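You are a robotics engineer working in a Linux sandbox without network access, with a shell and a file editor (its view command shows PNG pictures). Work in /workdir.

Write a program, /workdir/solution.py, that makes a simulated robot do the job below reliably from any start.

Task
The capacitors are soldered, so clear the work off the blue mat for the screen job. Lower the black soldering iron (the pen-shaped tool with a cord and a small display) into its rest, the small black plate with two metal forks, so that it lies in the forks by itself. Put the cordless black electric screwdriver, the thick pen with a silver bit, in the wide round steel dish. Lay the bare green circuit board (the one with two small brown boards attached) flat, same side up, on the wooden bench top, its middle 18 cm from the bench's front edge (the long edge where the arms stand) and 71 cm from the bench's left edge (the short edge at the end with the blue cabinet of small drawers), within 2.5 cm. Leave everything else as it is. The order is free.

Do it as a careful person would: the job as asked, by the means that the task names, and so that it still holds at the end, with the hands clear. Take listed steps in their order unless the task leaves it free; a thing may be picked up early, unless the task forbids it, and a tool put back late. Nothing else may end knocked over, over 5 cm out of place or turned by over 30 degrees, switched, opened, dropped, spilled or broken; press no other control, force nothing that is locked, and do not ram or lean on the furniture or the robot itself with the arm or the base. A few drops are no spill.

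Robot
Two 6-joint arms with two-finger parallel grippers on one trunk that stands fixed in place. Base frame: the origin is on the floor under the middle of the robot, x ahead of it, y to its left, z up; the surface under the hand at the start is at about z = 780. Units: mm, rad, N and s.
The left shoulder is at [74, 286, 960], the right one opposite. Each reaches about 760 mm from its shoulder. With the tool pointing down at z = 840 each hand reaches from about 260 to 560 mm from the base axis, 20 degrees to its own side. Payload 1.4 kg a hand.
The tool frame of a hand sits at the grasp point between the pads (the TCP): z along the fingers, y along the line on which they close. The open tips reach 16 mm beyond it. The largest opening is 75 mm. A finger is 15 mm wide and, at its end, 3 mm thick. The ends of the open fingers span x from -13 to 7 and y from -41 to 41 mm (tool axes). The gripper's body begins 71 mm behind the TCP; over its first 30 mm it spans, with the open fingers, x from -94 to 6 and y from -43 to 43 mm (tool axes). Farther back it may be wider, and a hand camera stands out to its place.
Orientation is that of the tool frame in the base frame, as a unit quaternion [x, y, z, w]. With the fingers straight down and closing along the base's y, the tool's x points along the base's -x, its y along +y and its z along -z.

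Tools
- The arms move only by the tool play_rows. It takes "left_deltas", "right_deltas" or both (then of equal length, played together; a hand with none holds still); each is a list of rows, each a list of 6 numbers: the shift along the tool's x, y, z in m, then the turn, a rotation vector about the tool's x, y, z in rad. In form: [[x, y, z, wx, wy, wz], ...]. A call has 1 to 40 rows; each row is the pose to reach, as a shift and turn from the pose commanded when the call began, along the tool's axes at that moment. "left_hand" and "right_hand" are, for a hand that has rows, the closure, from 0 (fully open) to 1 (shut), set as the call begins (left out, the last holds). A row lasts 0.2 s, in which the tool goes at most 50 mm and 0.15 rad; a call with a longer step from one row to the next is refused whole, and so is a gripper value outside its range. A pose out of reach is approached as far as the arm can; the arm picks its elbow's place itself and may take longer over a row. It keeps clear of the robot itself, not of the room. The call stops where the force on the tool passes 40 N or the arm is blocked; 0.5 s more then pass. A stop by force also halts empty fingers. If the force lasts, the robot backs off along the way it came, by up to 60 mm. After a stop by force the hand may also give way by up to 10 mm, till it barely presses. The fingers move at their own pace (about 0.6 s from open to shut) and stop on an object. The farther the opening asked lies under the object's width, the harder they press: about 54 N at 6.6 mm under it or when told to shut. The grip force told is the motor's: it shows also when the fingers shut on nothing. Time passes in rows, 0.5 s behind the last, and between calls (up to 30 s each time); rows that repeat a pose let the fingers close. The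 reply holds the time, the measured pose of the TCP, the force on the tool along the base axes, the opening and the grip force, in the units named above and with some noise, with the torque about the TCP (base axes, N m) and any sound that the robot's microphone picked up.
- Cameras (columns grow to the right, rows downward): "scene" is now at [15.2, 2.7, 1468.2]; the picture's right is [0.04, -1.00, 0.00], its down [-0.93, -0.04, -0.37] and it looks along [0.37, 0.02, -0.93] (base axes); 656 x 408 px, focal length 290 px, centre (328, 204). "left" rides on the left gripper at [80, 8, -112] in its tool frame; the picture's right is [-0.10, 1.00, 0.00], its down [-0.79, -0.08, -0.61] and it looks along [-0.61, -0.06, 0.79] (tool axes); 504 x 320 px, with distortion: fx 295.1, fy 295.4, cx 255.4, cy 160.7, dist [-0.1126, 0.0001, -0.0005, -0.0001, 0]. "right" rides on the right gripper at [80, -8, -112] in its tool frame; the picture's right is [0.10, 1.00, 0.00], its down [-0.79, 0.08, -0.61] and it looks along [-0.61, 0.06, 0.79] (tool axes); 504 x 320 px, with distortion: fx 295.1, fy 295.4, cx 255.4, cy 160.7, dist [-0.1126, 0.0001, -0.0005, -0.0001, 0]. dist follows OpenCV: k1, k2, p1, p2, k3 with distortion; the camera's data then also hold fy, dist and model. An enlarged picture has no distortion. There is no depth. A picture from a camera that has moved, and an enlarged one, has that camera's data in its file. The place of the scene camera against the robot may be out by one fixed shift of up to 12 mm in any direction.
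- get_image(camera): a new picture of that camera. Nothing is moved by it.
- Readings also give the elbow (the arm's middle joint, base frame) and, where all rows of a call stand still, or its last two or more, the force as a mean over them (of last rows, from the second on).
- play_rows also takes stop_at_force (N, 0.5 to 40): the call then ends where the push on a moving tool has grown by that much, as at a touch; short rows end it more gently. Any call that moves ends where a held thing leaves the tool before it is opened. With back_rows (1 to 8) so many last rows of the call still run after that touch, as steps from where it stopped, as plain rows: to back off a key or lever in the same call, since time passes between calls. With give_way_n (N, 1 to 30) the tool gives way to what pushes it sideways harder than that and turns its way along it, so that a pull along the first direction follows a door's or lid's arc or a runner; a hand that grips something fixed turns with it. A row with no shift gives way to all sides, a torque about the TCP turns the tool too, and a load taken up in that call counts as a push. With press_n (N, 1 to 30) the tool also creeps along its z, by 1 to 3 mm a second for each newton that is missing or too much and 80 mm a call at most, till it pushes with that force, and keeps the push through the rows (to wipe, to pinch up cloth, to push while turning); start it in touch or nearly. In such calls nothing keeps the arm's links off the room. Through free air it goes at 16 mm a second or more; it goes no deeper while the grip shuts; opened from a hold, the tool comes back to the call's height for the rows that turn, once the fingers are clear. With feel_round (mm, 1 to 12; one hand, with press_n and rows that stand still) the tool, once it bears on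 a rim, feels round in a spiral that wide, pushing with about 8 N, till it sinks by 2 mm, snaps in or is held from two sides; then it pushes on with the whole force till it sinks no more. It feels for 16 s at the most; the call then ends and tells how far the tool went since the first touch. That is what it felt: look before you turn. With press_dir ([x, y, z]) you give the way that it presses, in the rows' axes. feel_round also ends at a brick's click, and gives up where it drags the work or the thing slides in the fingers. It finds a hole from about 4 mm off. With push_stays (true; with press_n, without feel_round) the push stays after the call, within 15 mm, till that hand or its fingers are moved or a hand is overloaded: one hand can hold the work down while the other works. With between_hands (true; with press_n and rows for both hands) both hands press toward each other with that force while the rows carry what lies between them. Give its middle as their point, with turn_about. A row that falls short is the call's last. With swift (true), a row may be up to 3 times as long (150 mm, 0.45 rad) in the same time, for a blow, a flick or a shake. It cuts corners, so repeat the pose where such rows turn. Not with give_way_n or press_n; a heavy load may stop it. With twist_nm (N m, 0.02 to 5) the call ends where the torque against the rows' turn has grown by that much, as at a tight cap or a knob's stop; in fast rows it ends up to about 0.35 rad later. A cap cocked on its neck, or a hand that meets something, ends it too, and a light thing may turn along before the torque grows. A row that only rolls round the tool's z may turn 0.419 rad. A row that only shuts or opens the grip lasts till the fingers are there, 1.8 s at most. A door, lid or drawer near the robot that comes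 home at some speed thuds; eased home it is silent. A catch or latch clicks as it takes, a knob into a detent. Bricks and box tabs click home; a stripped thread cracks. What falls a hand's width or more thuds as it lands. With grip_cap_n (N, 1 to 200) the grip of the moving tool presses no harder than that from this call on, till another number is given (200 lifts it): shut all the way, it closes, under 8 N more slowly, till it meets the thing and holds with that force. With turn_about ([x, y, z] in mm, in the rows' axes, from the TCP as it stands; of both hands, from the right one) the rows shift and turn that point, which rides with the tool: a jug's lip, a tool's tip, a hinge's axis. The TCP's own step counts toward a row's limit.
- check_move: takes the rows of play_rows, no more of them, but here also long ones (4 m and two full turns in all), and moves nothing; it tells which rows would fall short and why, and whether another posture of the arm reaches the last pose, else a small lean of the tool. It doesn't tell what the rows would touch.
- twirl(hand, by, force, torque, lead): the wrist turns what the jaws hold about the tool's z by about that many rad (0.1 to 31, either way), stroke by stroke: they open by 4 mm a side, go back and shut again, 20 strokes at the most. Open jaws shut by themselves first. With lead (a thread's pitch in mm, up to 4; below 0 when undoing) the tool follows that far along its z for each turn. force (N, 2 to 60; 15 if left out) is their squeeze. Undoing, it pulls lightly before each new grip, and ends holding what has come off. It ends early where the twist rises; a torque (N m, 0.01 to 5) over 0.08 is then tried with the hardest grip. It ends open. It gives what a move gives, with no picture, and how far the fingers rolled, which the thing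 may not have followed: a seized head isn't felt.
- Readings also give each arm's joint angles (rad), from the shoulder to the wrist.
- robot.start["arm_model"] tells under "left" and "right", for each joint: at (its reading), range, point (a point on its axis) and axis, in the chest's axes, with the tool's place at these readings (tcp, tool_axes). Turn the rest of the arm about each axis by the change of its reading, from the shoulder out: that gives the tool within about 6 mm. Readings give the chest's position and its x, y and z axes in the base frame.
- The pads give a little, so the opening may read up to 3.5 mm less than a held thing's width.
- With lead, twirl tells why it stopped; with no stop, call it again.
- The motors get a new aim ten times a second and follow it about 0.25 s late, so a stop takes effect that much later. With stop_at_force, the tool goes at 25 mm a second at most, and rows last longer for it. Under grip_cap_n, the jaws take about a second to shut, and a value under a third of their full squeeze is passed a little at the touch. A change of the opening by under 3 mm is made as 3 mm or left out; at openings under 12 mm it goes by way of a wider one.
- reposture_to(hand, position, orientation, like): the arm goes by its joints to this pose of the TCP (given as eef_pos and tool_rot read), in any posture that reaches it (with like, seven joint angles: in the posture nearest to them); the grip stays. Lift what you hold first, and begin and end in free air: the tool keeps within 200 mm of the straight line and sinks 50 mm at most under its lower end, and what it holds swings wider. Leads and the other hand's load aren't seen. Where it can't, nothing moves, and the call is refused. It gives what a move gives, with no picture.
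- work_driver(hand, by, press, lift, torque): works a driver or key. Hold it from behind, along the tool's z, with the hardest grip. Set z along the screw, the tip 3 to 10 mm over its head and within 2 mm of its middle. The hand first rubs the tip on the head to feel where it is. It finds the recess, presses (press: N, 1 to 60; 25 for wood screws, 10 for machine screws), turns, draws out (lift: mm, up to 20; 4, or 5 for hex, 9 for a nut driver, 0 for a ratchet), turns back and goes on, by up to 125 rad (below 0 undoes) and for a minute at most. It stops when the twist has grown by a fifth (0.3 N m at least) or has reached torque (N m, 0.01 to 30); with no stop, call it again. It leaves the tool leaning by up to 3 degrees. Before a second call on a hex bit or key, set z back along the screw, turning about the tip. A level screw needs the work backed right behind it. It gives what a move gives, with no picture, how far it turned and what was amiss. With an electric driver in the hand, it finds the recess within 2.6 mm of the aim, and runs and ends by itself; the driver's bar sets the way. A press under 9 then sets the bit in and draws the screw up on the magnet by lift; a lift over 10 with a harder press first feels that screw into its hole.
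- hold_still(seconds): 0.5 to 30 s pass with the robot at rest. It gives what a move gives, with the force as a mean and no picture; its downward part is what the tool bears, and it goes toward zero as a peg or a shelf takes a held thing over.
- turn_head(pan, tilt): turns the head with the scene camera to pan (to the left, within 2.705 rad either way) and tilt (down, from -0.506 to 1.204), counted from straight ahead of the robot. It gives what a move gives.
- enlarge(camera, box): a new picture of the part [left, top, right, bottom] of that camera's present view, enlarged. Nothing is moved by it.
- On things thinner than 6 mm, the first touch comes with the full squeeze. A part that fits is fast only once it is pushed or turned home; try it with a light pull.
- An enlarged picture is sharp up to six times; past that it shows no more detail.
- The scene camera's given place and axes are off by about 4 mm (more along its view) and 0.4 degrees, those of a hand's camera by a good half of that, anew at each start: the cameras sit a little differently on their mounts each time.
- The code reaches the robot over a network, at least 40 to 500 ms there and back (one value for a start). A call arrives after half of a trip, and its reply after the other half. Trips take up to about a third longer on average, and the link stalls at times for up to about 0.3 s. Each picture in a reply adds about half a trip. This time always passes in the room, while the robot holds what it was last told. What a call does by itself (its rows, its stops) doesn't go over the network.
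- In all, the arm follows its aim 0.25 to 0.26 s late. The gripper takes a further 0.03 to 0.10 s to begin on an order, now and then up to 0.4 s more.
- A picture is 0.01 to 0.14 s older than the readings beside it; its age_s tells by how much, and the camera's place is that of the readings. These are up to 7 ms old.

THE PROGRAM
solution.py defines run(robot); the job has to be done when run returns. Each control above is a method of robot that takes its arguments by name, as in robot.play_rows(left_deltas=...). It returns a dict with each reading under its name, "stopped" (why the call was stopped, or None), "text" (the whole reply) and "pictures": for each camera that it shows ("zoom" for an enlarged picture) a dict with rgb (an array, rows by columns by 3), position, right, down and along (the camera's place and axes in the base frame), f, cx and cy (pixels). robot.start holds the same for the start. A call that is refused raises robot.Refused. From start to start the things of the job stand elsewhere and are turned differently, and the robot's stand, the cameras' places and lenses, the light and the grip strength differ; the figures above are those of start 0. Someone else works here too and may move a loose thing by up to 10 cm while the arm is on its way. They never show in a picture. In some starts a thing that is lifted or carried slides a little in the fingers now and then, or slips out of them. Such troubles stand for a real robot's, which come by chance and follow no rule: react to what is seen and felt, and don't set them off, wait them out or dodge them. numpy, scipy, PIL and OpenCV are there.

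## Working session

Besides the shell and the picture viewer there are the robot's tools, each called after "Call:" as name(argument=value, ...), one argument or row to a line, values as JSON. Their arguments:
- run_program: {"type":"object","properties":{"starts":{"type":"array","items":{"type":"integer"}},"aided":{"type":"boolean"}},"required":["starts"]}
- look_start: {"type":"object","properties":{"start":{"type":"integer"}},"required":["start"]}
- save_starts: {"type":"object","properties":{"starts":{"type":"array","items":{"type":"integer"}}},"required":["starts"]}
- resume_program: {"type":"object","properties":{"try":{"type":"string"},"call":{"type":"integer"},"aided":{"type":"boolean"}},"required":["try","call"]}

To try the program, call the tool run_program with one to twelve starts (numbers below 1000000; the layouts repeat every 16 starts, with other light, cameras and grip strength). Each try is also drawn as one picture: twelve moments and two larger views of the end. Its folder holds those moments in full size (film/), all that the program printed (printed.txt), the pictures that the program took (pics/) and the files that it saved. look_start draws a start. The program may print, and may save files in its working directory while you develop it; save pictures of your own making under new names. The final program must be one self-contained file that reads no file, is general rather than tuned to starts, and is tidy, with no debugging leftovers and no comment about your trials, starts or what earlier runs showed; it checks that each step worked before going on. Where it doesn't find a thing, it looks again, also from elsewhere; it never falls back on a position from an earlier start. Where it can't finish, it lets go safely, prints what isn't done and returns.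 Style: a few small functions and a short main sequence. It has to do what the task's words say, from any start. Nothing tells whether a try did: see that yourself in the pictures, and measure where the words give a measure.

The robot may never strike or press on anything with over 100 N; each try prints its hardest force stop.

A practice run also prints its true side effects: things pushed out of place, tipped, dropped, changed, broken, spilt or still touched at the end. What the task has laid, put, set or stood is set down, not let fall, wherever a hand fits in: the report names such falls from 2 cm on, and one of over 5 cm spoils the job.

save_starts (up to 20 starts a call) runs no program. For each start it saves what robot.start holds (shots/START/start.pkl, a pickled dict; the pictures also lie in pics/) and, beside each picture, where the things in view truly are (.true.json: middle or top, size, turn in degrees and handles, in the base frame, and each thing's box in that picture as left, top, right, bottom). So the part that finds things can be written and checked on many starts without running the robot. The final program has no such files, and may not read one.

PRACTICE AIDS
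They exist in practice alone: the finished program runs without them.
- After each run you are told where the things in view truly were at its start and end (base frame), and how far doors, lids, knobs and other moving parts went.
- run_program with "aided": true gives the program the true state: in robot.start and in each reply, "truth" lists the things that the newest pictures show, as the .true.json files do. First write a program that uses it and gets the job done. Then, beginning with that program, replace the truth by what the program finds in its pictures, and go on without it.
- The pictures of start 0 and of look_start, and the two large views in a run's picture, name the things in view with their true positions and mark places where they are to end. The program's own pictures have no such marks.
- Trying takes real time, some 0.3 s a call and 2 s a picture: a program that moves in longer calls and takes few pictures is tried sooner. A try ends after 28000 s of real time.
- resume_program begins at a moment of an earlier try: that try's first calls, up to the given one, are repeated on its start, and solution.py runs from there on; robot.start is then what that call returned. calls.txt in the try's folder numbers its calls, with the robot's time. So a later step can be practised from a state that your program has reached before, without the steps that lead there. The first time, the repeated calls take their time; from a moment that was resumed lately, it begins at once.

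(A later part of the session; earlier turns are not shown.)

Call:
run_program(
  starts=[2,5,8,10,13,4],
  aided=true,
)

```text
start 2: the program ran to its end; ended at 273 s after 170 calls; force stops 0; side effects: none; picture: runs/013_start2/film.png
truly, at the start (base frame, mm): soldering iron middle [519.0, -50.0, 797.0], turned -89.0 degrees; soldering iron cradle top [410.0, -170.0, 806.0], turned -90.0 degrees; electric screwdriver middle [552.0, -74.0, 790.0], turned -135.0 degrees; steel parts dish middle [259.0, -62.0, 801.0], turned 135.0 degrees; green circuit board middle [560.0, 87.0, 789.0], turned -55.0 degrees; workbench front strip top [305.0, 50.0, 780.0], turned -90.0 degrees; soldering iron rest middle [410.0, -170.0, 802.0], turned -90.0 degrees; brown power board middle [491.0, 115.0, 792.0], turned to -0.0 degrees (shut -12.0, open 35.0); four-wire ribbon middle [508.0, 121.0, 788.0], turned to 0.0 degrees (shut -35.0, open 5.0); wire nippers middle [582.0, -105.0, 786.0], turned -90.0 degrees; brown headphone board middle [520.0, 152.0, 786.0], turned to 0.0 degrees (shut -30.0, open 30.0); nippers handle middle [598.0, -141.0, 788.0], turned to -0.0 degrees (shut 0.0, open 21.0); tester key middle [495.0, 316.0, 807.0], slid to -0.0 (shut 0.0, open 2.0); narrow sorting mat middle [610.0, -226.0, 782.0], turned -90.0 degrees; volume wheel middle [591.0, 108.0, 790.0], turned to -0.0 degrees (shut 0.0, open 240.0); tester spring contact middle [476.0, 365.0, 790.0], slid to -0.0 (shut 0.0, open 2.0)
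truly, at the end (base frame, mm): soldering iron middle [411.0, -143.0, 812.0], turned -91.0 degrees; soldering iron cradle top [410.0, -170.0, 806.0], turned -90.0 degrees; electric screwdriver middle [276.0, -35.0, 821.0], turned -120.0 degrees; steel parts dish middle [259.0, -62.0, 801.0], turned 135.0 degrees; green circuit board middle [367.0, 192.0, 787.0], turned -56.0 degrees; workbench front strip top [305.0, 50.0, 780.0], turned -90.0 degrees; old 10 F capacitor c9 middle [276.0, 246.0, 789.0], turned -50.0 degrees; old 100 F capacitor c10 middle [308.0, 252.0, 785.0], turned -81.0 degrees; old 100 F capacitor c11 middle [311.0, 245.0, 785.0], turned -84.0 degrees; old 100 F capacitor c8 middle [292.0, 227.0, 792.0], turned -50.0 degrees; brown headphone board middle [332.0, 258.0, 784.0], turned to 9.8 degrees (shut -30.0, open 30.0); brown power board middle [298.0, 220.0, 790.0], turned to 0.0 degrees (shut -12.0, open 35.0); old 33 F capacitor c7 middle [302.0, 215.0, 790.0], turned -50.0 degrees; four-wire ribbon middle [319.0, 227.0, 786.0], turned to -6.9 degrees (shut -35.0, open 5.0); solder wire dispenser middle [476.0, 494.0, 788.0], turned -87.0 degrees; tweezers leg middle [463.0, 692.0, 783.0], turned to -0.0 degrees (shut 0.0, open 4.0)
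truly, parts that move: brown power board turns from -12 (shut) to 35 (open) degrees: -0 at the start, -0 to -0 on the way, 0 at the end; four-wire ribbon turns from -35 (shut) to 5 (open) degrees: 0 at the start, -7 to 0.1 on the way, -6.9 at the end; brown headphone board turns from -30 (shut) to 30 (open) degrees: 0 at the start, -0.4 to 9.8 on the way, 9.8 at the end; nippers handle turns from 0 (shut) to 21 (open) degrees: -0 at the start, -0 to -0 on the way, -0 at the end; tester key slides from 0 (shut) to 2 (open) mm: -0 at the start, -0 to -0 on the way, -0 at the end; volume wheel turns from 0 (shut) to 240 (open) degrees: -0 at the start, -0 to -0 on the way, 0 at the end; tester spring contact slides from 0 (shut) to 2 (open) mm: -0 at the start, -0 to -0 on the way, -0 at the end; handheld battery drawer slides from 0 (shut) to 58 (open) mm: 0.1 at the start, 0.1 to 0.1 on the way, 0.1 at the end

start 5: the program ran to its end; ended at 256 s after 159 calls; force stops 0; side effects: none; picture: runs/013_start5/film.png
truly, at the start (base frame, mm): soldering iron middle [519.0, 0.0, 797.0], turned -89.0 degrees; soldering iron cradle top [410.0, -120.0, 806.0], turned -90.0 degrees; electric screwdriver middle [552.0, -24.0, 790.0], turned -135.0 degrees; steel parts dish middle [314.0, 65.0, 801.0], turned 174.0 degrees; green circuit board middle [560.0, 137.0, 789.0], turned -55.0 degrees; workbench front strip top [305.0, 100.0, 780.0], turned -90.0 degrees; soldering iron rest middle [410.0, -120.0, 802.0], turned -90.0 degrees; brown power board middle [491.0, 165.0, 792.0], turned to -0.0 degrees (shut -12.0, open 35.0); four-wire ribbon middle [508.0, 171.0, 788.0], turned to 0.0 degrees (shut -35.0, open 5.0); brown headphone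 board middle [520.0, 202.0, 786.0], turned to 0.0 degrees (shut -30.0, open 30.0); tester key middle [495.0, 366.0, 807.0], slid to -0.0 (shut 0.0, open 2.0); volume wheel middle [591.0, 158.0, 790.0], turned to -0.0 degrees (shut 0.0, open 240.0); tester spring contact middle [476.0, 415.0, 790.0], slid to -0.0 (shut 0.0, open 2.0); wire nippers middle [582.0, -55.0, 786.0], turned -90.0 degrees; parts tester middle [514.0, 390.0, 793.0], turned -90.0 degrees; large silicone mat middle [622.0, 104.0, 783.0], turned -90.0 degrees
truly, at the end (base frame, mm): soldering iron middle [411.0, -96.0, 812.0], turned -90.0 degrees; soldering iron cradle top [410.0, -120.0, 806.0], turned -90.0 degrees; electric screwdriver middle [334.0, 85.0, 821.0], turned -135.0 degrees; steel parts dish middle [314.0, 65.0, 801.0], turned 174.0 degrees; green circuit board middle [363.0, 240.0, 787.0], turned -55.0 degrees; workbench front strip top [305.0, 100.0, 780.0], turned -90.0 degrees; old 10 F capacitor c9 middle [272.0, 294.0, 789.0], turned -50.0 degrees; old 100 F capacitor c10 middle [301.0, 302.0, 785.0], turned -73.0 degrees; old 100 F capacitor c11 middle [303.0, 295.0, 785.0], turned -77.0 degrees; old 100 F capacitor c8 middle [288.0, 275.0, 792.0], turned -50.0 degrees; brown headphone board middle [326.0, 305.0, 784.0], turned to -0.6 degrees (shut -30.0, open 30.0); brown power board middle [294.0, 269.0, 790.0], turned to -0.2 degrees (shut -12.0, open 35.0); old 33 F capacitor c7 middle [298.0, 263.0, 790.0], turned -50.0 degrees; four-wire ribbon middle [313.0, 275.0, 786.0], turned to -3.0 degrees (shut -35.0, open 5.0); solder wire dispenser middle [476.0, 544.0, 788.0], turned -87.0 degrees; old 10 F capacitor c4 middle [333.0, 220.0, 786.0], turned -55.0 degrees
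truly, parts that move: brown power board turns from -12 (shut) to 35 (open) degrees: -0 at the start, -0.2 to -0 on the way, -0.2 at the end; four-wire ribbon turns from -35 (shut) to 5 (open) degrees: 0 at the start, -3 to 0 on the way, -3 at the end; brown headphone board turns from -30 (shut) to 30 (open) degrees: 0 at the start, -0.6 to 0.5 on the way, -0.6 at the end; tester key slides from 0 (shut) to 2 (open) mm: -0 at the start, -0 to -0 on the way, -0 at the end; volume wheel turns from 0 (shut) to 240 (open) degrees: -0 at the start, -0 to -0 on the way, 0 at the end; tester spring contact slides from 0 (shut) to 2 (open) mm: -0 at the start, -0 to -0 on the way, -0 at the end; handheld battery drawer slides from 0 (shut) to 58 (open) mm: 0.1 at the start, 0.1 to 0.1 on the way, 0.1 at the end; desoldering gun switch turns from -12 (shut) to 12 (open) degrees: -12 at the start, -12 to -12 on the way, -12 at the end

start 8: the program ran to its end; ended at 265 s after 169 calls; force stops 0; side effects: none; picture: runs/013_start8/film.png
truly, at the start (base frame, mm): soldering iron middle [519.0, 0.0, 797.0], turned -89.0 degrees; soldering iron cradle top [410.0, -120.0, 806.0], turned -90.0 degrees; electric screwdriver middle [552.0, -24.0, 790.0], turned -135.0 degrees; steel parts dish middle [251.0, -79.0, 801.0], turned -160.0 degrees; green circuit board middle [560.0, 137.0, 789.0], turned -55.0 degrees; workbench front strip top [305.0, 100.0, 780.0], turned -90.0 degrees; soldering iron rest middle [410.0, -120.0, 802.0], turned -90.0 degrees; brown power board middle [491.0, 165.0, 792.0], turned to -0.0 degrees (shut -12.0, open 35.0); four-wire ribbon middle [508.0, 171.0, 788.0], turned to 0.0 degrees (shut -35.0, open 5.0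); brown headphone board middle [520.0, 202.0, 786.0], turned to 0.0 degrees (shut -30.0, open 30.0); wire nippers middle [582.0, -55.0, 786.0], turned -90.0 degrees; nippers handle middle [598.0, -91.0, 788.0], turned to -0.0 degrees (shut 0.0, open 21.0); volume wheel middle [591.0, 158.0, 790.0], turned to -0.0 degrees (shut 0.0, open 240.0); tester key middle [495.0, 366.0, 807.0], slid to -0.0 (shut 0.0, open 2.0); narrow sorting mat middle [610.0, -176.0, 782.0], turned -90.0 degrees; large silicone mat middle [622.0, 104.0, 783.0], turned -90.0 degrees
truly, at the end (base frame, mm): soldering iron middle [411.0, -95.0, 812.0], turned -90.0 degrees; soldering iron cradle top [410.0, -120.0, 806.0], turned -90.0 degrees; electric screwdriver middle [268.0, -53.0, 821.0], turned -120.0 degrees; steel parts dish middle [251.0, -79.0, 801.0], turned -160.0 degrees; green circuit board middle [364.0, 241.0, 787.0], turned -55.0 degrees; workbench front strip top [305.0, 100.0, 780.0], turned -90.0 degrees; old 10 F capacitor c9 middle [272.0, 294.0, 789.0], turned -50.0 degrees; old 100 F capacitor c10 middle [298.0, 303.0, 785.0], turned -81.0 degrees; old 100 F capacitor c11 middle [300.0, 295.0, 785.0], turned -80.0 degrees; old 100 F capacitor c8 middle [289.0, 275.0, 792.0], turned -50.0 degrees; brown headphone board middle [323.0, 306.0, 784.0], turned to -5.7 degrees (shut -30.0, open 30.0); brown power board middle [295.0, 269.0, 790.0], turned to 0.0 degrees (shut -12.0, open 35.0); old 33 F capacitor c7 middle [298.0, 264.0, 790.0], turned -50.0 degrees; four-wire ribbon middle [312.0, 275.0, 786.0], turned to 1.7 degrees (shut -35.0, open 5.0); solder wire dispenser middle [476.0, 544.0, 788.0], turned -87.0 degrees; old 10 F capacitor c4 middle [334.0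, 220.0, 786.0], turned -55.0 degrees
truly, parts that move: brown power board turns from -12 (shut) to 35 (open) degrees: -0 at the start, -0 to -0 on the way, 0 at the end; four-wire ribbon turns from -35 (shut) to 5 (open) degrees: 0 at the start, 0 to 1.7 on the way, 1.7 at the end; brown headphone board turns from -30 (shut) to 30 (open) degrees: 0 at the start, -5.7 to 0 on the way, -5.7 at the end; nippers handle turns from 0 (shut) to 21 (open) degrees: -0 at the start, -0 to -0 on the way, -0 at the end; volume wheel turns from 0 (shut) to 240 (open) degrees: -0 at the start, -0 to -0 on the way, 0 at the end; tester key slides from 0 (shut) to 2 (open) mm: -0 at the start, -0 to -0 on the way, -0 at the end; handheld battery drawer slides from 0 (shut) to 58 (open) mm: 0.1 at the start, 0.1 to 0.1 on the way, 0.1 at the end; tester spring contact slides from 0 (shut) to 2 (open) mm: -0 at the start, -0 to -0 on the way, -0 at the end

start 10: the program ran to its end; ended at 237 s after 164 calls; force stops 0; side effects: none; picture: runs/013_start10/film.png
truly, at the start (base frame, mm): soldering iron middle [519.0, -50.0, 797.0], turned -89.0 degrees; soldering iron cradle top [410.0, -170.0, 806.0], turned -90.0 degrees; electric screwdriver middle [552.0, -74.0, 790.0], turned -135.0 degrees; steel parts dish middle [263.0, -50.0, 801.0], turned -173.0 degrees; green circuit board middle [560.0, 87.0, 789.0], turned -55.0 degrees; workbench front strip top [305.0, 50.0, 780.0], turned -90.0 degrees; soldering iron rest middle [410.0, -170.0, 802.0], turned -90.0 degrees; brown power board middle [491.0, 115.0, 792.0], turned to -0.0 degrees (shut -12.0, open 35.0); four-wire ribbon middle [508.0, 121.0, 788.0], turned to 0.0 degrees (shut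 -35.0, open 5.0); brown headphone board middle [520.0, 152.0, 786.0], turned to 0.0 degrees (shut -30.0, open 30.0); wire nippers middle [582.0, -105.0, 786.0], turned -90.0 degrees; nippers handle middle [598.0, -141.0, 788.0], turned to -0.0 degrees (shut 0.0, open 21.0); tester key middle [495.0, 316.0, 807.0], slid to -0.0 (shut 0.0, open 2.0); narrow sorting mat middle [610.0, -226.0, 782.0], turned -90.0 degrees; volume wheel middle [591.0, 108.0, 790.0], turned to -0.0 degrees (shut 0.0, open 240.0); tester spring contact middle [476.0, 365.0, 790.0], slid to -0.0 (shut 0.0, open 2.0)
truly, at the end (base frame, mm): soldering iron middle [411.0, -145.0, 812.0], turned -91.0 degrees; soldering iron cradle top [410.0, -170.0, 806.0], turned -90.0 degrees; electric screwdriver middle [279.0, -25.0, 821.0], turned -120.0 degrees; steel parts dish middle [263.0, -50.0, 801.0], turned -173.0 degrees; green circuit board middle [365.0, 188.0, 787.0], turned -55.0 degrees; workbench front strip top [305.0, 50.0, 780.0], turned -90.0 degrees; old 10 F capacitor c9 middle [273.0, 240.0, 789.0], turned -49.0 degrees; old 100 F capacitor c10 middle [302.0, 249.0, 785.0], turned -76.0 degrees; old 100 F capacitor c11 middle [304.0, 242.0, 785.0], turned -71.0 degrees; brown headphone board middle [327.0, 253.0, 784.0], turned to -0.3 degrees (shut -30.0, open 30.0); old 100 F capacitor c8 middle [290.0, 222.0, 792.0], turned -49.0 degrees; solder wire dispenser middle [476.0, 494.0, 788.0], turned -87.0 degrees; brown power board middle [296.0, 216.0, 790.0], turned to -0.1 degrees (shut -12.0, open 35.0); four-wire ribbon middle [315.0, 222.0, 786.0], turned to -3.0 degrees (shut -35.0, open 5.0); old 33 F capacitor c7 middle [299.0, 210.0, 790.0], turned -49.0 degrees;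 iron temperature key middle [409.0, -220.0, 817.0], slid to -0.0 (shut 0.0, open 1.0)
truly, parts that move: brown power board turns from -12 (shut) to 35 (open) degrees: -0 at the start, -0.1 to -0 on the way, -0.1 at the end; four-wire ribbon turns from -35 (shut) to 5 (open) degrees: 0 at the start, -3 to 0 on the way, -3 at the end; brown headphone board turns from -30 (shut) to 30 (open) degrees: 0 at the start, -0.3 to 1.1 on the way, -0.3 at the end; nippers handle turns from 0 (shut) to 21 (open) degrees: -0 at the start, -0 to -0 on the way, -0 at the end; tester key slides from 0 (shut) to 2 (open) mm: -0 at the start, -0 to -0 on the way, -0 at the end; volume wheel turns from 0 (shut) to 240 (open) degrees: -0 at the start, -0 to -0 on the way, 0 at the end; tester spring contact slides from 0 (shut) to 2 (open) mm: -0 at the start, -0 to -0 on the way, -0 at the end; handheld battery drawer slides from 0 (shut) to 58 (open) mm: 0.1 at the start, 0.1 to 0.1 on the way, 0.1 at the end

start 13: the program ran to its end; ended at 251 s after 165 calls; force stops 0; side effects: none; picture: runs/013_start13/film.png
truly, at the start (base frame, mm): soldering iron middle [519.0, -100.0, 797.0], turned -89.0 degrees; soldering iron cradle top [410.0, -220.0, 806.0], turned -90.0 degrees; electric screwdriver middle [552.0, -124.0, 790.0], turned -135.0 degrees; steel parts dish middle [260.0, -73.0, 801.0], turned -20.0 degrees; green circuit board middle [560.0, 37.0, 789.0], turned -55.0 degrees; workbench front strip top [305.0, 0.0, 780.0], turned -90.0 degrees; soldering iron rest middle [410.0, -220.0, 802.0], turned -90.0 degrees; brown power board middle [491.0, 65.0, 792.0], turned to -0.0 degrees (shut -12.0, open 35.0); four-wire ribbon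 middle [508.0, 71.0, 788.0], turned to 0.0 degrees (shut -35.0, open 5.0); wire nippers middle [582.0, -155.0, 786.0], turned -90.0 degrees; brown headphone board middle [520.0, 102.0, 786.0], turned to 0.0 degrees (shut -30.0, open 30.0); nippers handle middle [598.0, -191.0, 788.0], turned to -0.0 degrees (shut 0.0, open 21.0); narrow sorting mat middle [610.0, -276.0, 782.0], turned -90.0 degrees; tester key middle [495.0, 266.0, 807.0], slid to -0.0 (shut 0.0, open 2.0); handheld battery drawer middle [540.0, -482.0, 788.0], slid to 0.1 (shut 0.0, open 58.0); volume wheel middle [591.0, 58.0, 790.0], turned to -0.0 degrees (shut 0.0, open 240.0)
truly, at the end (base frame, mm): soldering iron middle [411.0, -193.0, 812.0], turned -90.0 degrees; soldering iron cradle top [410.0, -220.0, 806.0], turned -90.0 degrees; electric screwdriver middle [283.0, -61.0, 820.0], turned -150.0 degrees; steel parts dish middle [260.0, -73.0, 801.0], turned -20.0 degrees; green circuit board middle [362.0, 134.0, 787.0], turned -54.0 degrees; workbench front strip top [305.0, 0.0, 780.0], turned -90.0 degrees; solder wire dispenser middle [476.0, 444.0, 788.0], turned -87.0 degrees; iron temperature key middle [411.0, -268.0, 817.0], slid to -0.0 (shut 0.0, open 1.0); tweezers leg middle [463.0, 642.0, 783.0], turned to -0.0 degrees (shut 0.0, open 4.0); tweezers middle [468.0, 631.0, 783.0], turned -86.0 degrees; case screw middle [486.0, -410.0, 782.0], turned 180.0 degrees; brown headphone board middle [323.0, 199.0, 784.0], turned to 0.3 degrees (shut -30.0, open 30.0); iron heat key middle [411.0, -218.0, 817.0], slid to -0.0 (shut 0.0, open 1.0); brown power board middle [293.0, 162.0, 790.0], turned to -0.0 degrees (shut -12.0, open 35.0); four-wire ribbon middle [311.0, 168.0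, 786.0], turned to -1.7 degrees (shut -35.0, open 5.0); soldering iron rest middle [410.0, -220.0, 802.0], turned -90.0 degrees
truly, parts that move: brown power board turns from -12 (shut) to 35 (open) degrees: -0 at the start, -0 to -0 on the way, -0 at the end; four-wire ribbon turns from -35 (shut) to 5 (open) degrees: 0 at the start, -1.8 to 0 on the way, -1.7 at the end; brown headphone board turns from -30 (shut) to 30 (open) degrees: 0 at the start, 0 to 0.3 on the way, 0.3 at the end; nippers handle turns from 0 (shut) to 21 (open) degrees: -0 at the start, -0 to -0 on the way, -0 at the end; tester key slides from 0 (shut) to 2 (open) mm: -0 at the start, -0 to -0 on the way, -0 at the end; handheld battery drawer slides from 0 (shut) to 58 (open) mm: 0.1 at the start, 0.1 to 0.1 on the way, 0.1 at the end; volume wheel turns from 0 (shut) to 240 (open) degrees: -0 at the start, -0 to -0 on the way, 0 at the end; tester spring contact slides from 0 (shut) to 2 (open) mm: -0 at the start, -0 to -0 on the way, -0 at the end

start 4: the program ran to its end; ended at 240 s after 166 calls; force stops 0; side effects: none; picture: runs/013_start4/film.png
truly, at the start (base frame, mm): soldering iron middle [519.0, -50.0, 797.0], turned -89.0 degrees; soldering iron cradle top [410.0, -170.0, 806.0], turned -90.0 degrees; electric screwdriver middle [552.0, -74.0, 790.0], turned -135.0 degrees; steel parts dish middle [248.0, 18.0, 801.0], turned 108.0 degrees; green circuit board middle [560.0, 87.0, 789.0], turned -55.0 degrees; workbench front strip top [305.0, 50.0, 780.0], turned -90.0 degrees; soldering iron rest middle [410.0, -170.0, 802.0], turned -90.0 degrees; brown power board middle [491.0, 115.0, 792.0], turned to -0.0 degrees (shut -12.0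, open 35.0); four-wire ribbon middle [508.0, 121.0, 788.0], turned to 0.0 degrees (shut -35.0, open 5.0); brown headphone board middle [520.0, 152.0, 786.0], turned to 0.0 degrees (shut -30.0, open 30.0); wire nippers middle [582.0, -105.0, 786.0], turned -90.0 degrees; nippers handle middle [598.0, -141.0, 788.0], turned to -0.0 degrees (shut 0.0, open 21.0); tester key middle [495.0, 316.0, 807.0], slid to -0.0 (shut 0.0, open 2.0); narrow sorting mat middle [610.0, -226.0, 782.0], turned -90.0 degrees; volume wheel middle [591.0, 108.0, 790.0], turned to -0.0 degrees (shut 0.0, open 240.0); tester spring contact middle [476.0, 365.0, 790.0], slid to -0.0 (shut 0.0, open 2.0)
truly, at the end (base frame, mm): soldering iron middle [411.0, -143.0, 812.0], turned -90.0 degrees; soldering iron cradle top [410.0, -170.0, 806.0], turned -90.0 degrees; electric screwdriver middle [263.0, 42.0, 821.0], turned -120.0 degrees; steel parts dish middle [248.0, 18.0, 801.0], turned 108.0 degrees; green circuit board middle [362.0, 192.0, 787.0], turned -54.0 degrees; workbench front strip top [305.0, 50.0, 780.0], turned -90.0 degrees; old 10 F capacitor c9 middle [270.0, 243.0, 789.0], turned -48.0 degrees; old 100 F capacitor c10 middle [302.0, 249.0, 785.0], turned -79.0 degrees; old 100 F capacitor c11 middle [305.0, 242.0, 785.0], turned -78.0 degrees; brown headphone board middle [326.0, 257.0, 784.0], turned to 13.9 degrees (shut -30.0, open 30.0); old 100 F capacitor c8 middle [287.0, 225.0, 792.0], turned -48.0 degrees; brown power board middle [293.0, 219.0, 790.0], turned to 0.0 degrees (shut -12.0, open 35.0); four-wire ribbon middle [313.0, 226.0, 786.0], turned to -7.2 degrees (shut -35.0, open 5.0); solder wire dispenser middle [476.0, 494.0, 788.0], turned -87.0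 degrees; old 33 F capacitor c7 middle [297.0, 214.0, 790.0], turned -48.0 degrees; tweezers leg middle [463.0, 692.0, 783.0], turned to -0.0 degrees (shut 0.0, open 4.0)
truly, parts that move: brown power board turns from -12 (shut) to 35 (open) degrees: -0 at the start, -0 to -0 on the way, 0 at the end; four-wire ribbon turns from -35 (shut) to 5 (open) degrees: 0 at the start, -7.2 to 0 on the way, -7.2 at the end; brown headphone board turns from -30 (shut) to 30 (open) degrees: 0 at the start, 0 to 13.9 on the way, 13.9 at the end; nippers handle turns from 0 (shut) to 21 (open) degrees: -0 at the start, -0 to -0 on the way, -0 at the end; tester key slides from 0 (shut) to 2 (open) mm: -0 at the start, -0 to -0 on the way, -0 at the end; volume wheel turns from 0 (shut) to 240 (open) degrees: -0 at the start, -0 to -0 on the way, 0 at the end; tester spring contact slides from 0 (shut) to 2 (open) mm: -0 at the start, -0 to -0 on the way, -0 at the end; handheld battery drawer slides from 0 (shut) to 58 (open) mm: 0.1 at the start, 0.1 to 0.1 on the way, 0.1 at the end
```

```bash
cd /workdir && ls && wc -l src/* && python3 dev/sum.py runs/013_start* | head -150
```

```text
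dev
pics
runs
shots
solution.py
src
src_v1
src_v2
start0
v
  298 src/1_see.py
  154 src/2_plan.py
  210 src/3_arm.py
  304 src/4_job.py
  966 total
013_start10 
   17 L0.36/0/22/0>-55 fit.84 0/19/0 fit.93 dn-1.1 hand[-0,0,-2,-0,0,0].98 put-1.10 DONE1 
   65 R0.36/180/10/-8>-90 fit.75 180/13/-8 fit.69 dn-0.5 holder.76 hand[1,0,-2,0,-1,-0].47 put1.31 DONE2 x x 
   117 R0.36/180/22/0>-119 fit.64 x x 
   125 R0.36/180/22/0>-120 fit.68 dn1.2 holder.85 hand[0,-0,-0,0,-2,-0].39 put4.49 DONE3
013_start13 
   17 R0.36/0/34/0>-55 fit.83 0/34/0 fit.86 dn-0.4 hand[-0,-1,-2,0,0,0].88 put-1.19 DONE1 
   65 R0.36/180/13/0>-90 fit.90 180/16/0 fit.93 dn0.1 holder.67 hand[1,0,-1,0,0,0].93 put-1.35 DONE2 
   114 R0.36/180/16/0>-134 fit.59 x 
   121 R0.36/180/16/0>-149 fit.68 dn1.7 holder.94 hand[0,0,-2,-0,-1,0].63 put3.16 DONE3
013_start2 
   17 L0.36/0/25/0>-54 fit.93 0/22/0 fit.96 dn-0.6 hand[-0,2,-1,-0,0,-0].95 put-0.54 DONE1 
   66 R0.36/180/10/-8>-89 fit.78 180/13/-8 fit.75 dn-0.3 holder.62 hand[0,0,-1,0,-1,-0].70 put0.16 DONE2 x x 
   117 R0.36/180/19/0>-119 fit.60 x x 
   125 R0.36/180/19/0>-119 fit.60 dn2.4 holder.77 hand[-0,-0,0,-0,-0,-0].29 put1.28 DONE3
013_start4 
   17 L0.36/0/22/0>-55 fit.87 0/19/0 fit.95 dn0.7 hand[-0,1,-1,-0,0,0].95 put0.06 DONE1 
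   68 R0.36/180/10/-8>-90 fit.76 180/13/-8 fit.73 dn-1.2 holder.67 hand[0,0,-1,0,-1,-0].62 put3.10 DONE2 x x 
   117 R0.36/180/19/0>-119 fit.67 x x 
   125 R0.36/180/19/0>-119 fit.69 dn2.4 holder.67 hand[0,0,-2,-0,-2,0].72 put3.14 DONE3
013_start5 nomatch0.13 
   17 L0.36/0/16/0>-55 fit.93 0/16/0 fit.96 dn-0.6 hand[-0,1,-2,-0,0,-0].98 put-0.24 DONE1 
   65 R0.36/180/16/-8>-90 fit.89 180/37/0 fit.93 dn-4.8 holder.50 hand[-0,-0,2,-0,-0,-0].39 put-2.74 DONE2 
   112 R0.36/180/25/0>-135 fit.54 180/25/0 fit.52 dn-0.7 holder.89 hand[0,-0,-0,0,-1,-0].82 put1.83 DONE3
013_start8 
   17 L0.36/0/16/0>-55 fit.87 0/13/0 fit.96 dn-0.7 hand[-0,-0,-2,0,0,-0].98 put-0.17 DONE1 
   67 R0.36/180/16/-8>-90 fit.90 180/37/0 fit.84 dn0.7 holder.50 hand[0,-0,-0,0,-0,-0].28 put-0.61 DONE2 x x 
   117 R0.36/180/25/0>-119 fit.55 x x 
   125 R0.36/180/22/0>-120 fit.58 dn1.8 holder.63 hand[-0,-0,0,0,-1,-0].77 put2.02 DONE3
```

```bash
cd /workdir && cat src/1_see.py src/2_plan.py
```

```text
"""Clears the blue mat: iron into its rest, screwdriver into the dish, circuit board onto the bench.

The scene camera's pictures are laid out as a plan of the bench.  Things are found by fitting their
outlines to pictures, and a hand learns where it truly is by matching its own picture to the plan.
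Lengths are in mm, angles in degrees, poses are 4 x 4 matrices in the base frame.
"""
import contextlib
import itertools

import cv2
import numpy as np
from scipy.spatial.transform import Rotation

TOP = 780.0                        # height of the bench top
FROM_FRONT, FROM_LEFT = 180.0, 710.0
WORK_AREA = (150, 850), (-480, 520)
WOOD = np.array([195.0, 162.0, 120.0])    # pictures are balanced so that the bench has this colour


class Trouble(Exception):
    """A step did not work; the message tells why."""


def require(condition, otherwise):
    if not condition:
        raise Trouble(otherwise)


# ---------------------------------------------------------------- poses

def pose(xyz=(0, 0, 0), yaw=0.0, pitch=0.0, roll=0.0):
    return rigid(Rotation.from_euler("ZYX", [yaw, pitch, roll], degrees=True).as_matrix(), xyz)


def rigid(axes, xyz):
    result = np.eye(4)
    result[:3, :3], result[:3, 3] = axes, xyz
    return result


def place(frame, points):
    return np.asarray(points, float) @ frame[:3, :3].T + frame[:3, 3]


def shifted(frame, shift):
    return pose(shift) @ frame


def twisted(frame, twist):
    """The frame, shifted by twist[:3] and turned about its origin by twist[3:] (rad, base axes)."""
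    return rigid(Rotation.from_rotvec(twist[3:]).as_matrix() @ frame[:3, :3], frame[:3, 3] + twist[:3])


def twist_to(frame, goal):
    turn = Rotation.from_matrix(goal[:3, :3] @ frame[:3, :3].T).as_rotvec()
    return np.r_[goal[:3, 3] - frame[:3, 3], turn]


def yaw_of(frame):
    return np.degrees(np.arctan2(frame[1, 0], frame[0, 0]))


def unit(vectors):
    return vectors / np.linalg.norm(vectors, axis=-1, keepdims=True)


inverse, norm = np.linalg.inv, np.linalg.norm


# ---------------------------------------------------------------- pictures

def camera_pose(picture):
    axes = np.array([picture["right"], picture["down"], picture["along"]]).T
    return rigid(Rotation.from_matrix(axes).as_matrix(), picture["position"])


def white_balance(picture):
    """The gains that give the bench its usual colour in this camera."""
    rgb = cv2.GaussianBlur(picture["rgb"], (0, 0), 2).reshape(-1, 3).astype(float)
    r, g, b = rgb.T
    return WOOD / np.median(rgb[(r - b > 0.17 * r) & (r - b < 0.6 * r) & (r > 0.97 * g) & (r > 70)], axis=0)


class View:
    """A picture with the pose of its camera; `hidden` marks the pixels that the hand covers."""

    def __init__(self, picture, gains, camera):
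        self.rgb = (picture["rgb"] * gains).astype(np.float32)
        self.hidden = np.zeros(self.rgb.shape[:2], np.uint8)
        self.camera = camera
        self.focal = np.array([picture["f"], picture.get("fy", picture["f"])])
        self.centre = np.array([picture["cx"], picture["cy"]]) - 0.5
        self.bend = picture["dist"][0] if "dist" in picture else 0.0

    def pixels(self, points):
        local = place(inverse(self.camera), points)
        flat = local[..., :2] / np.maximum(local[..., 2:], 1e-3)
        square = np.minimum((flat ** 2).sum(-1, keepdims=True), 2.5)
        return flat * (1 + self.bend * square) * self.focal + self.centre

    def colours(self, pixels, blur=0.0):
        """The colours at a grid of pixels, and which of these are in view."""
        at = pixels.clip(-9, 9999).astype(np.float32)
        rgb = cv2.GaussianBlur(self.rgb, (0, 0), blur) if blur else self.rgb
        seen = cv2.remap(self.hidden, at, None, cv2.INTER_NEAREST, borderValue=1) == 0
        return cv2.remap(rgb, at, None, cv2.INTER_LINEAR, borderMode=cv2.BORDER_REPLICATE), seen


def grid(xs, ys, step, z):
    x, y = np.meshgrid(np.arange(*xs, step), np.arange(*ys, step), indexing="ij")
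    return np.dstack([x, y, np.full(x.shape, z)])


def from_above(views, points, blur=0.0):
    """The views laid onto a level grid of points, and which of the points any of them shows."""
    plan, known = np.zeros(points.shape, np.float32), np.zeros(points.shape[:2], bool)
    for view in views:
        rgb, seen = view.colours(view.pixels(points), blur)
        plan[seen] = rgb[seen]
        known |= seen
    return plan, known


DARK, GREY, TOOL, BLUE, GREEN = range(5)


def cues(rgb):
    """How dark, colourless, both of these, blue and green each colour is; a clear edge is a step of one."""
    r, g, b = np.moveaxis(rgb, -1, 0)
    hue = (b - r) / (b + r + 10)
    dark = np.clip(np.log(190 / (rgb.max(-1) + 8)) / 1.2, 0, 1.5)
    grey = np.clip(np.minimum((0.85 - hue) / 0.7, (hue + 0.23) / 0.2), 0, 1)
    green = np.clip((g - np.maximum(r, b)) / (0.4 * g + 10), -0.5, 0.5)
    return np.stack([dark, grey, 0.7 * dark + 0.5 * grey, np.clip((b - r) / 170, 0, 1), green], -1)


def is_wood(rgb):
    r, g, b = np.moveaxis(rgb, -1, 0)
    return (r - b > 0.17 * r) & (r - b < 0.62 * r) & (r > g) & (r > 45)


def is_mat(rgb):
    r, g, b = np.moveaxis(rgb, -1, 0)
    return (b - r > 0.5 * b) & (b > 75) & (b > g)


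# ---------------------------------------------------------------- outlines of things

def edge(cue, *corners, radius=0.0, rise=0.0, spacing=3.0):
    """Probes along a line whose outside lies to the right, seen from above.

    The outline shows `radius` beside the line of a round piece, and `rise` above or below the
    line of an upright face, at its top from behind and at its foot from the front.
    """
    probes = []
    for start, end in zip(np.array(corners[:-1], float), np.array(corners[1:], float)):
        count = max(2, int(norm(end - start) / spacing))
        probes += [[*(start + (end - start) * (i + 0.5) / count), *unit(end - start), radius, rise, cue]
                   for i in range(count)]
    return probes


def rod(cue, start, end, radius):
    return edge(cue, (start, 0, 0), (end, 0, 0), (start, 0, 0), radius=radius)


def rod_end(cue, x, radius, facing):
    return edge(cue, (x, -facing * radius / 2, 0), (x, facing * radius / 2, 0), rise=0.9 * radius, spacing=1.2)


def plate(cue, length, width, z, rise, spacing):
    corners = [(-length / 2, -width / 2, z), (length / 2, -width / 2, z), (length / 2, width / 2, z), (-length / 2, width / 2, z)]
    return [edge(cue, corners[i - 1], corners[i], rise=rise, spacing=spacing) for i in range(4)]


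def disc(cue, centre, radius, sides):
    angles = np.linspace(0, 2 * np.pi, sides + 1)
    return edge(cue, *(centre + radius * np.c_[np.cos(angles), np.sin(angles), 0 * angles]))


class Shape:
    """A thing's outline in parts, `enough` of which has to show; `height` is that of its origin at rest."""

    def __init__(self, name, height, parts, turns=360, enough=0.6):
        self.name, self.height, self.turns, self.enough = name, height, turns, enough
        probes = np.vstack(parts)
        self.points, self.tangent, self.radius, self.rise = probes[:, :3], probes[:, 3:6], probes[:, 6:7], probes[:, 7]
        self.outward = np.cross(self.tangent, [0, 0, 1])
        self.cue = probes[:, 8].astype(int)
        self.parts = np.split(np.arange(len(probes)), np.cumsum([len(part) for part in parts])[:-1])

    def outline(self, frame, view):
        """The points at which the view should show the probes."""
        sight = self.points - place(inverse(frame), view.camera[:3, 3])
        points = self.points + self.radius * unit(np.cross(sight, self.tangent))
        points[:, 2] += self.rise * np.sign((self.outward * sight).sum(1))
        return place(frame, points)


IRON = Shape("soldering iron", TOP + 9, [
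    rod(GREY, -93, -50, 2.7) + rod(GREY, -48, -32, 2.1),
    rod(TOOL, -17, 35, 7.4) + rod_end(DARK, -19, 7, -1),
    rod(TOOL, 35, 87, 7.7)], enough=0.4)
SCREWDRIVER = Shape("screwdriver", TOP + 9.5, [
    rod(GREY, -102, -92, 2) + rod(GREY, -90, -81, 4.7) + rod_end(DARK, -78.5, 7, -1),
    rod(TOOL, -76, -22, 7.8), rod(TOOL, -22, 34, 7.8),
    rod(TOOL, 34, 88, 7.8) + rod_end(TOOL, 90, 7, 1)], enough=0.4)
BOARD = Shape("circuit board", TOP + 7, [
    edge(GREEN, (-20, 42.3, 0), (-33.4, 42.3, 0), (-33.4, 32, 0)) + edge(GREEN, (-33.4, 10, 0), (-33.4, -15, 0))
    + edge(GREEN, (-3, -40, 0), (20, -40, 0)) + edge(GREEN, (47, -19, 0), (47, -9, 0)) + edge(GREEN, (47, 6, 0), (47, 30, 0)),
    edge(DARK, (-28.3, 29, 3.5), (-28.3, -24, 3.5), rise=3.5) + edge(DARK, (-5.5, -6, 3.5), (-5.5, 10, 3.5), rise=3.5),
    disc(DARK, (18.5, 9.5, 0.3), 7.6, 8) + disc(DARK, (23, -19, 0.3), 7.4, 8)])
REST = Shape("iron's rest", TOP, plate(TOOL, 99, 59, 3.5, 2, 4), turns=180)
DISH = Shape("steel dish", TOP, [disc(GREY, (0, 0, 42), 74.5, 45)], turns=1)
MAT = Shape("blue mat", TOP + 2, plate(BLUE, 304.5, 405, 0, 1, 8), turns=180)
FINGERS = Shape("fingers", 0, [
    edge(DARK, (60, -45, 6), (46, -13, 6), (44, -5, 6), (41.2, 15, 6), (37.5, 15.8, 6), (37.5, 15.5, -4), (37.5, 5.7, -14.7), (37.5, -11, -27), spacing=2),
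    edge(DARK, (-37.5, -11, -27), (-37.5, 5.7, -14.7), (-37.5, 15.5, -4), (-37.5, 15.8, 6), (-41.2, 15, 6), (-44, -5, 6), (-46, -13, 6), (-60, -45, 6), spacing=2)])
FINGERS_IN_TOOL = rigid([[0, 0, 1], [1, 0, 0], [0, 1, 0]], (0, 0, 0))

LEVEL = np.array([20, 20, 0.01, 0.01, 0.01, 10])     # slack of a fit: x, y, z, then turns about them
RAISED = np.array([20, 20, 15, 0.01, 10, 10])


def find_edges(shape, frame, view, reach):
    """For each probe the best step within reach: its pixel, normal in mm per pixel, strength and visibility."""
    points = shape.outline(frame, view)
    at = view.pixels(points)
    normal = unit((view.pixels(points + shape.tangent @ frame[:3, :3].T) - at)[:, ::-1] * [-1, 1] + 1e-9)
    scale = view.focal[0] / place(inverse(view.camera), points)[:, 2:].clip(10)
    steps = np.arange(-reach - 2, reach + 2.01, 0.25)
    line = at[:, None] + steps[:, None] * (normal * scale)[:, None]
    rgb, seen = view.colours(line)
    rows = np.arange(len(points))
    kernel = np.sin(np.linspace(-np.pi, np.pi, 17))
    windows = np.lib.stride_tricks.sliding_window_view
    drop = windows(cues(rgb)[rows, :, shape.cue], 17, axis=1) @ (-2 * kernel / np.abs(kernel).sum())
    drop *= windows(seen, 17, axis=1).all(-1)
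    best = (drop * (1 - 0.3 * (steps[8:-8] / reach) ** 2)).argmax(1)
    return line[rows, best + 8], normal / scale, drop[rows, best], seen[:, np.abs(steps) < 3].all(1)


def fit(shape, guess, views, slack, reach=8.0, helpers=()):
    """The pose near the guess that best fits the views and helpers, and the share of the outline that the views bear out."""
    def posed(change):
        return guess @ twisted(np.eye(4), np.r_[change[:3], np.radians(change[3:])])

    def misses(change):
        return np.array([((view.pixels(shape.outline(posed(change), view)) - at) * normal).sum(1)
                         for view, at, normal in zip([*views, *helpers], pixels, normals)])

    change = np.zeros(6)
    for span in (reach, reach / 2 + 1, 2.5):
        found = [find_edges(shape, posed(change), view, span) for view in [*views, *helpers]]
        pixels, normals, drops, seen = map(np.array, zip(*found))
        for _ in range(4):
            miss = misses(change).ravel()
            effect = np.array([(misses(change + nudge).ravel() - miss) / 0.01 for nudge in 0.01 * np.eye(6)])
            weighted = effect * (seen * np.clip(drops / 0.4 - 0.25, 0, 1)).ravel() / (1 + (4 * miss / span) ** 2)
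            change -= np.linalg.solve(weighted @ effect.T + np.diag(slack ** -2.0), weighted @ miss + change / slack ** 2)
    good = (seen & (drops > 0.18) & (np.abs(misses(change)) < 1.6))[:len(views)].any(0)
    seen = seen[:len(views)].any(0)
    shares = [good[part].sum() / seen[part].sum() for part in shape.parts if seen[part].mean() > 0.3]
    return posed(change), (min(shares) + np.mean(shares)) / 2 if shares and seen.mean() > 0.3 else 0.0


def best_fit(shape, guesses, *args, **options):
    return max((fit(shape, guess, *args, **options) for guess in guesses), key=lambda found: found[1], default=(None, 0))


def candidates(shape, views, step=2.0, count=4):
    """The level poses at which the shape's outline shows most strongly."""
    points = grid(*WORK_AREA, step, shape.height + shape.points[:, 2].mean())
    plan, known = from_above(views, points, 1.0)
    used = np.unique(shape.cue)
    maps = np.atleast_3d(cv2.GaussianBlur(cues(plan)[..., used] * known[..., None], (0, 0), 0.7))
    half = int(norm(shape.points[:, :2], axis=1).max() / step) + 8
    padded = cv2.copyMakeBorder(maps, *[half] * 4, cv2.BORDER_REPLICATE)
    best, best_yaw = np.full(known.shape, -np.inf), np.zeros(known.shape)
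    for yaw in range(0, shape.turns, 3):
        stencil = np.zeros((2 * half + 1, 2 * half + 1, len(used)), np.float32)
        for out, sign in ((shape.radius - 2.5, 1), (shape.radius + 3, -1)):
            cells = np.round(place(pose(yaw=yaw), shape.points + shape.outward * out) / step).astype(int) + half
            np.add.at(stencil, (cells[:, 0], cells[:, 1], np.searchsorted(used, shape.cue)), sign)
        score = cv2.matchTemplate(padded, stencil, cv2.TM_CCORR)
        best_yaw[score > best] = yaw
        best = np.maximum(best, score)
    peaks = np.argwhere((best == cv2.dilate(best, np.ones((9, 9)))) & known)
    peaks = sorted(map(tuple, peaks), key=lambda peak: -best[peak])[:count]
    return [pose([*points[peak][:2], shape.height], best_yaw[peak]) for peak in peaks]


def search(shape, views, slack=LEVEL):
    """The best fit of the shape anywhere in the views, and the share of its outline that shows."""
    guesses = candidates(shape, views)
    if shape is SCREWDRIVER:
        guesses += [guess @ pose((6, 0, 0), 180) for guess in guesses]
    return best_fit(shape, guesses, views, slack)


# ---------------------------------------------------------------- the plan of the bench

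def texture(rgb, seen):
    """The fine pattern of the bare bench and mat, freed of the lighting, and where it shows."""
    def mean(values, width):
        return cv2.GaussianBlur(values * bare, (0, 0), width) / (cv2.GaussianBlur(bare, (0, 0), width) + 1e-3)

    smooth = cv2.GaussianBlur(rgb, (0, 0), 0.7)
    bare = ((is_wood(smooth) | is_mat(smooth)) & seen).astype(np.float32)
    bare = cv2.erode(cv2.morphologyEx(bare, cv2.MORPH_CLOSE, np.ones((3, 3))), np.ones((3, 3)))
    r, g, b = np.moveaxis(rgb, -1, 0)
    layers = []
    for layer, floor in ((np.log(g + b + 20), 0.015), ((b - r) / (b + r + 20), 0.05)):
        detail = mean(layer, 1) - mean(layer, 4)
        layers.append(detail / np.sqrt(mean(detail ** 2, 6) + floor ** 2) * bare)
    return np.dstack(layers), bare


class Plan:
    """The pattern of the bench from above, against which a hand's picture is matched."""

    def __init__(self, views):
        self.levels = {}
        for step in (4, 2, 1):
            points = grid(*WORK_AREA, step, TOP + 1.5)
            self.levels[step] = (points, *texture(*from_above(views, points, 0.4 * step)))

    def overlay(self, view, step):
        """The points of the plan near the camera, with pattern and mask from the plan and from the view."""
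        points, pattern, bare = self.levels[step]
        height = view.camera[2, 3] - TOP
        near = norm(points - view.camera[:3, 3], axis=-1) < 1.6 * height + 130
        window = tuple(slice(index.min(), index.max()) for index in np.nonzero(near))
        rgb, seen = view.colours(view.pixels(points[window]), max(0.3, 0.3 * step * view.focal[0] / (height + 30)))
        return points[window], pattern[window], bare[window], *texture(rgb, seen & near[window])

    def jump(self, view, reach=12):
        """Moves the view's camera to the best match among coarse shifts and turns."""
        start, matches = view.camera, []
        for yaw in (-4, 0, 4):
            view.camera = twisted(start, np.radians([0, 0, 0, 0, 0, yaw]))
            _, pattern, _, shown, _ = self.overlay(view, 4)
            scores = cv2.matchTemplate(cv2.copyMakeBorder(pattern, *[reach] * 4, cv2.BORDER_CONSTANT), shown, cv2.TM_CCORR)
            x, y = 4.0 * (np.array(np.unravel_index(scores.argmax(), scores.shape)) - reach)
            lean = 0.6 / (start[2, 3] - TOP)
            matches.append((scores.max(), twisted(view.camera, np.array([0.4 * x, 0.4 * y, 0, lean * y, -lean * x, 0]))))
        view.camera = max(matches, key=lambda match: match[0])[1]

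    def slide(self, view, step):
        """Moves the view's camera one Gauss-Newton step toward the plan; gives the match from 0 to 1."""
        def mean(values):
            return cv2.GaussianBlur(values.sum(-1) * both, (0, 0), 8)

        points, pattern, bare, shown, shown_bare = self.overlay(view, step)
        both = bare * shown_bare
        match = mean(shown * pattern) / np.sqrt(mean(shown ** 2) * mean(pattern ** 2) + 0.003)
        use = cv2.erode(both, np.ones((3, 3))) > 0
        if use.sum() * step ** 2 < 3000:
            return 0.0
        rays = points[use] - view.camera[:3, 3]
        along_x, along_y = (slope[use] for slope in np.gradient((shown + pattern) / 2, step, axis=(0, 1)))
        slopes = np.stack([along_x, along_y, -(along_x * rays[:, :1] + along_y * rays[:, 1:2]) / rays[:, 2:]], -1)
        effect = np.concatenate([slopes, np.cross(rays[:, None], slopes)], -1).reshape(-1, 6)
        miss = (shown - pattern)[use]
        weighted = effect.T * (np.clip(match[use, None] + 0.2, 0.05, 1) ** 2 / (1 + miss ** 2)).ravel()
        damping = np.diag([0.05] * 3 + [1e3] * 3)
        view.camera = twisted(view.camera, 1.5 * np.linalg.solve(weighted @ effect + damping, weighted @ miss.ravel()))
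        return match[use].mean()

    def locate(self, view):
        """Corrects the pose of the view's camera, if the view matches the plan; tells whether it does."""
        start = view.camera
        for coarse in (False, True):
            if coarse:
                self.jump(view)
            match = [self.slide(view, step) for step in [4] * 7 + [2] * 5 + [1] * 3][-1]
            LOG('   match', match, coarse)
            if match > 0.35 and norm(view.camera[:3, 3] - start[:3, 3]) < 45:
                return True
            view.camera = start
        return False


def wood_edge(views, frame, length, reach):
    """The line, as two points, at which the wood ends along the frame's y axis."""
    plan, known = from_above(views, place(frame, grid((0, length), (0, reach), 2.0, 0.0)), 0.8)
    r, g, b = np.moveaxis(plan, -1, 0)
    wood = cv2.morphologyEx(((r - b > 0.15 * (r + b + 10)) & (r > g)).astype(np.uint8), cv2.MORPH_OPEN, np.ones((3, 3)))
    xs, ys = np.arange(0, length, 2.0), reach - 1 - 2.0 * wood[:, ::-1].argmax(1)
    inside = wood.any(1) & known[np.arange(len(xs)), (ys // 2 + 3).astype(int).clip(0, known.shape[1] - 1)] & (ys < reach - 8)
    xs, ys = xs[inside], ys[inside]
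    on_line = max((np.abs(ys - y - slope * (xs - x)) < 3 for x, y in zip(xs, ys) for slope in np.arange(-0.2, 0.2, 0.01)),
                  key=np.sum, default=np.zeros(0))
    LOG('   edge', on_line.sum(), len(xs))
    require(on_line.sum() >= 50, "an edge of the bench is not in view")
    line = np.polyfit(xs[on_line], ys[on_line], 1)
    return place(frame, [(x, np.polyval(line, x), 0) for x in xs[on_line][[0, -1]]])[:, :2]


class Bench:
    """What the scene camera has seen: its views, the plan, the things and the board's place."""

    def __init__(self, robot):
        self.robot, self.gains = robot, white_balance(robot.start["pictures"]["scene"])
        self.mount = np.eye(4)
        self.views, self.found, self.plan, self.spot = [], {}, None, None

    def zoom(self, pan, *targets):
        """Turns the head and gives an enlarged view round each target."""
        self.robot.turn_head(pan=pan, tilt=1.0)
        whole = self.robot.get_image(camera="scene")["pictures"]["scene"]
        size = np.array(whole["rgb"].shape[1::-1])
        corners = np.clip(View(whole, 1, camera_pose(whole)).pixels(targets) - size / 6, 0, size * 2 / 3)
        pictures = [self.robot.enlarge(camera="scene", box=[int(v) for v in (*corner, *(corner + size / 3))])["pictures"]["zoom"]
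                    for corner in corners]
        return [View(picture, self.gains, camera_pose(picture) @ self.mount) for picture in pictures]

    def level(self):
        """Corrects the camera's height and tilt by the mat, which lies flat and is of known size."""
        mat, share = search(MAT, self.views, np.array([20, 20, 20, 2, 2, 5]))
        LOG('mat', mat[:3, 3], np.degrees(mat[2, :2]), share)
        if share > 0.6:
            given = self.views[0].camera
            true = pose((0, 0, MAT.height), yaw_of(mat)) @ inverse(mat) @ given
            true[:2, 3] = given[:2, 3]
            self.mount = inverse(given) @ true
            for view in self.views:
                view.camera = view.camera @ self.mount

    def survey(self):
        first = not self.views
        self.views = self.zoom(0.0, *[(x, y, TOP) for x in (280, 600) for y in (210, -210)])
        if first:
            self.level()
        self.plan, self.found = Plan(self.views), {}

    def find(self, shape, views=None):
        """The thing's pose, or None.  Without views it is looked for once in those of the last survey."""
        if views or shape not in self.found:
            frame, share = search(shape, views or self.views)
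            LOG('find', shape.name, frame[:3, 3], yaw_of(frame), share)
            self.found[shape] = frame if share > shape.enough else None
        return self.found[shape]

    def measure_spot(self):
        """Finds the board's place from the front and left edges."""
        front = wood_edge(self.views, pose((450, -400, TOP), 90), 800, 400)
        left = wood_edge(self.zoom(0.95, (480, 900, TOP)), pose((200, 650, TOP)), 560, 450)
        leftward = unit(front[1] - front[0])
        axes = np.array([leftward[::-1] * [1, -1], leftward])
        self.spot = np.array([axes[0] @ front[0] + FROM_FRONT, axes[1] @ left.mean(0) - FROM_LEFT]) @ axes
        LOG('spot', self.spot, front.ravel(), left.ravel())
```

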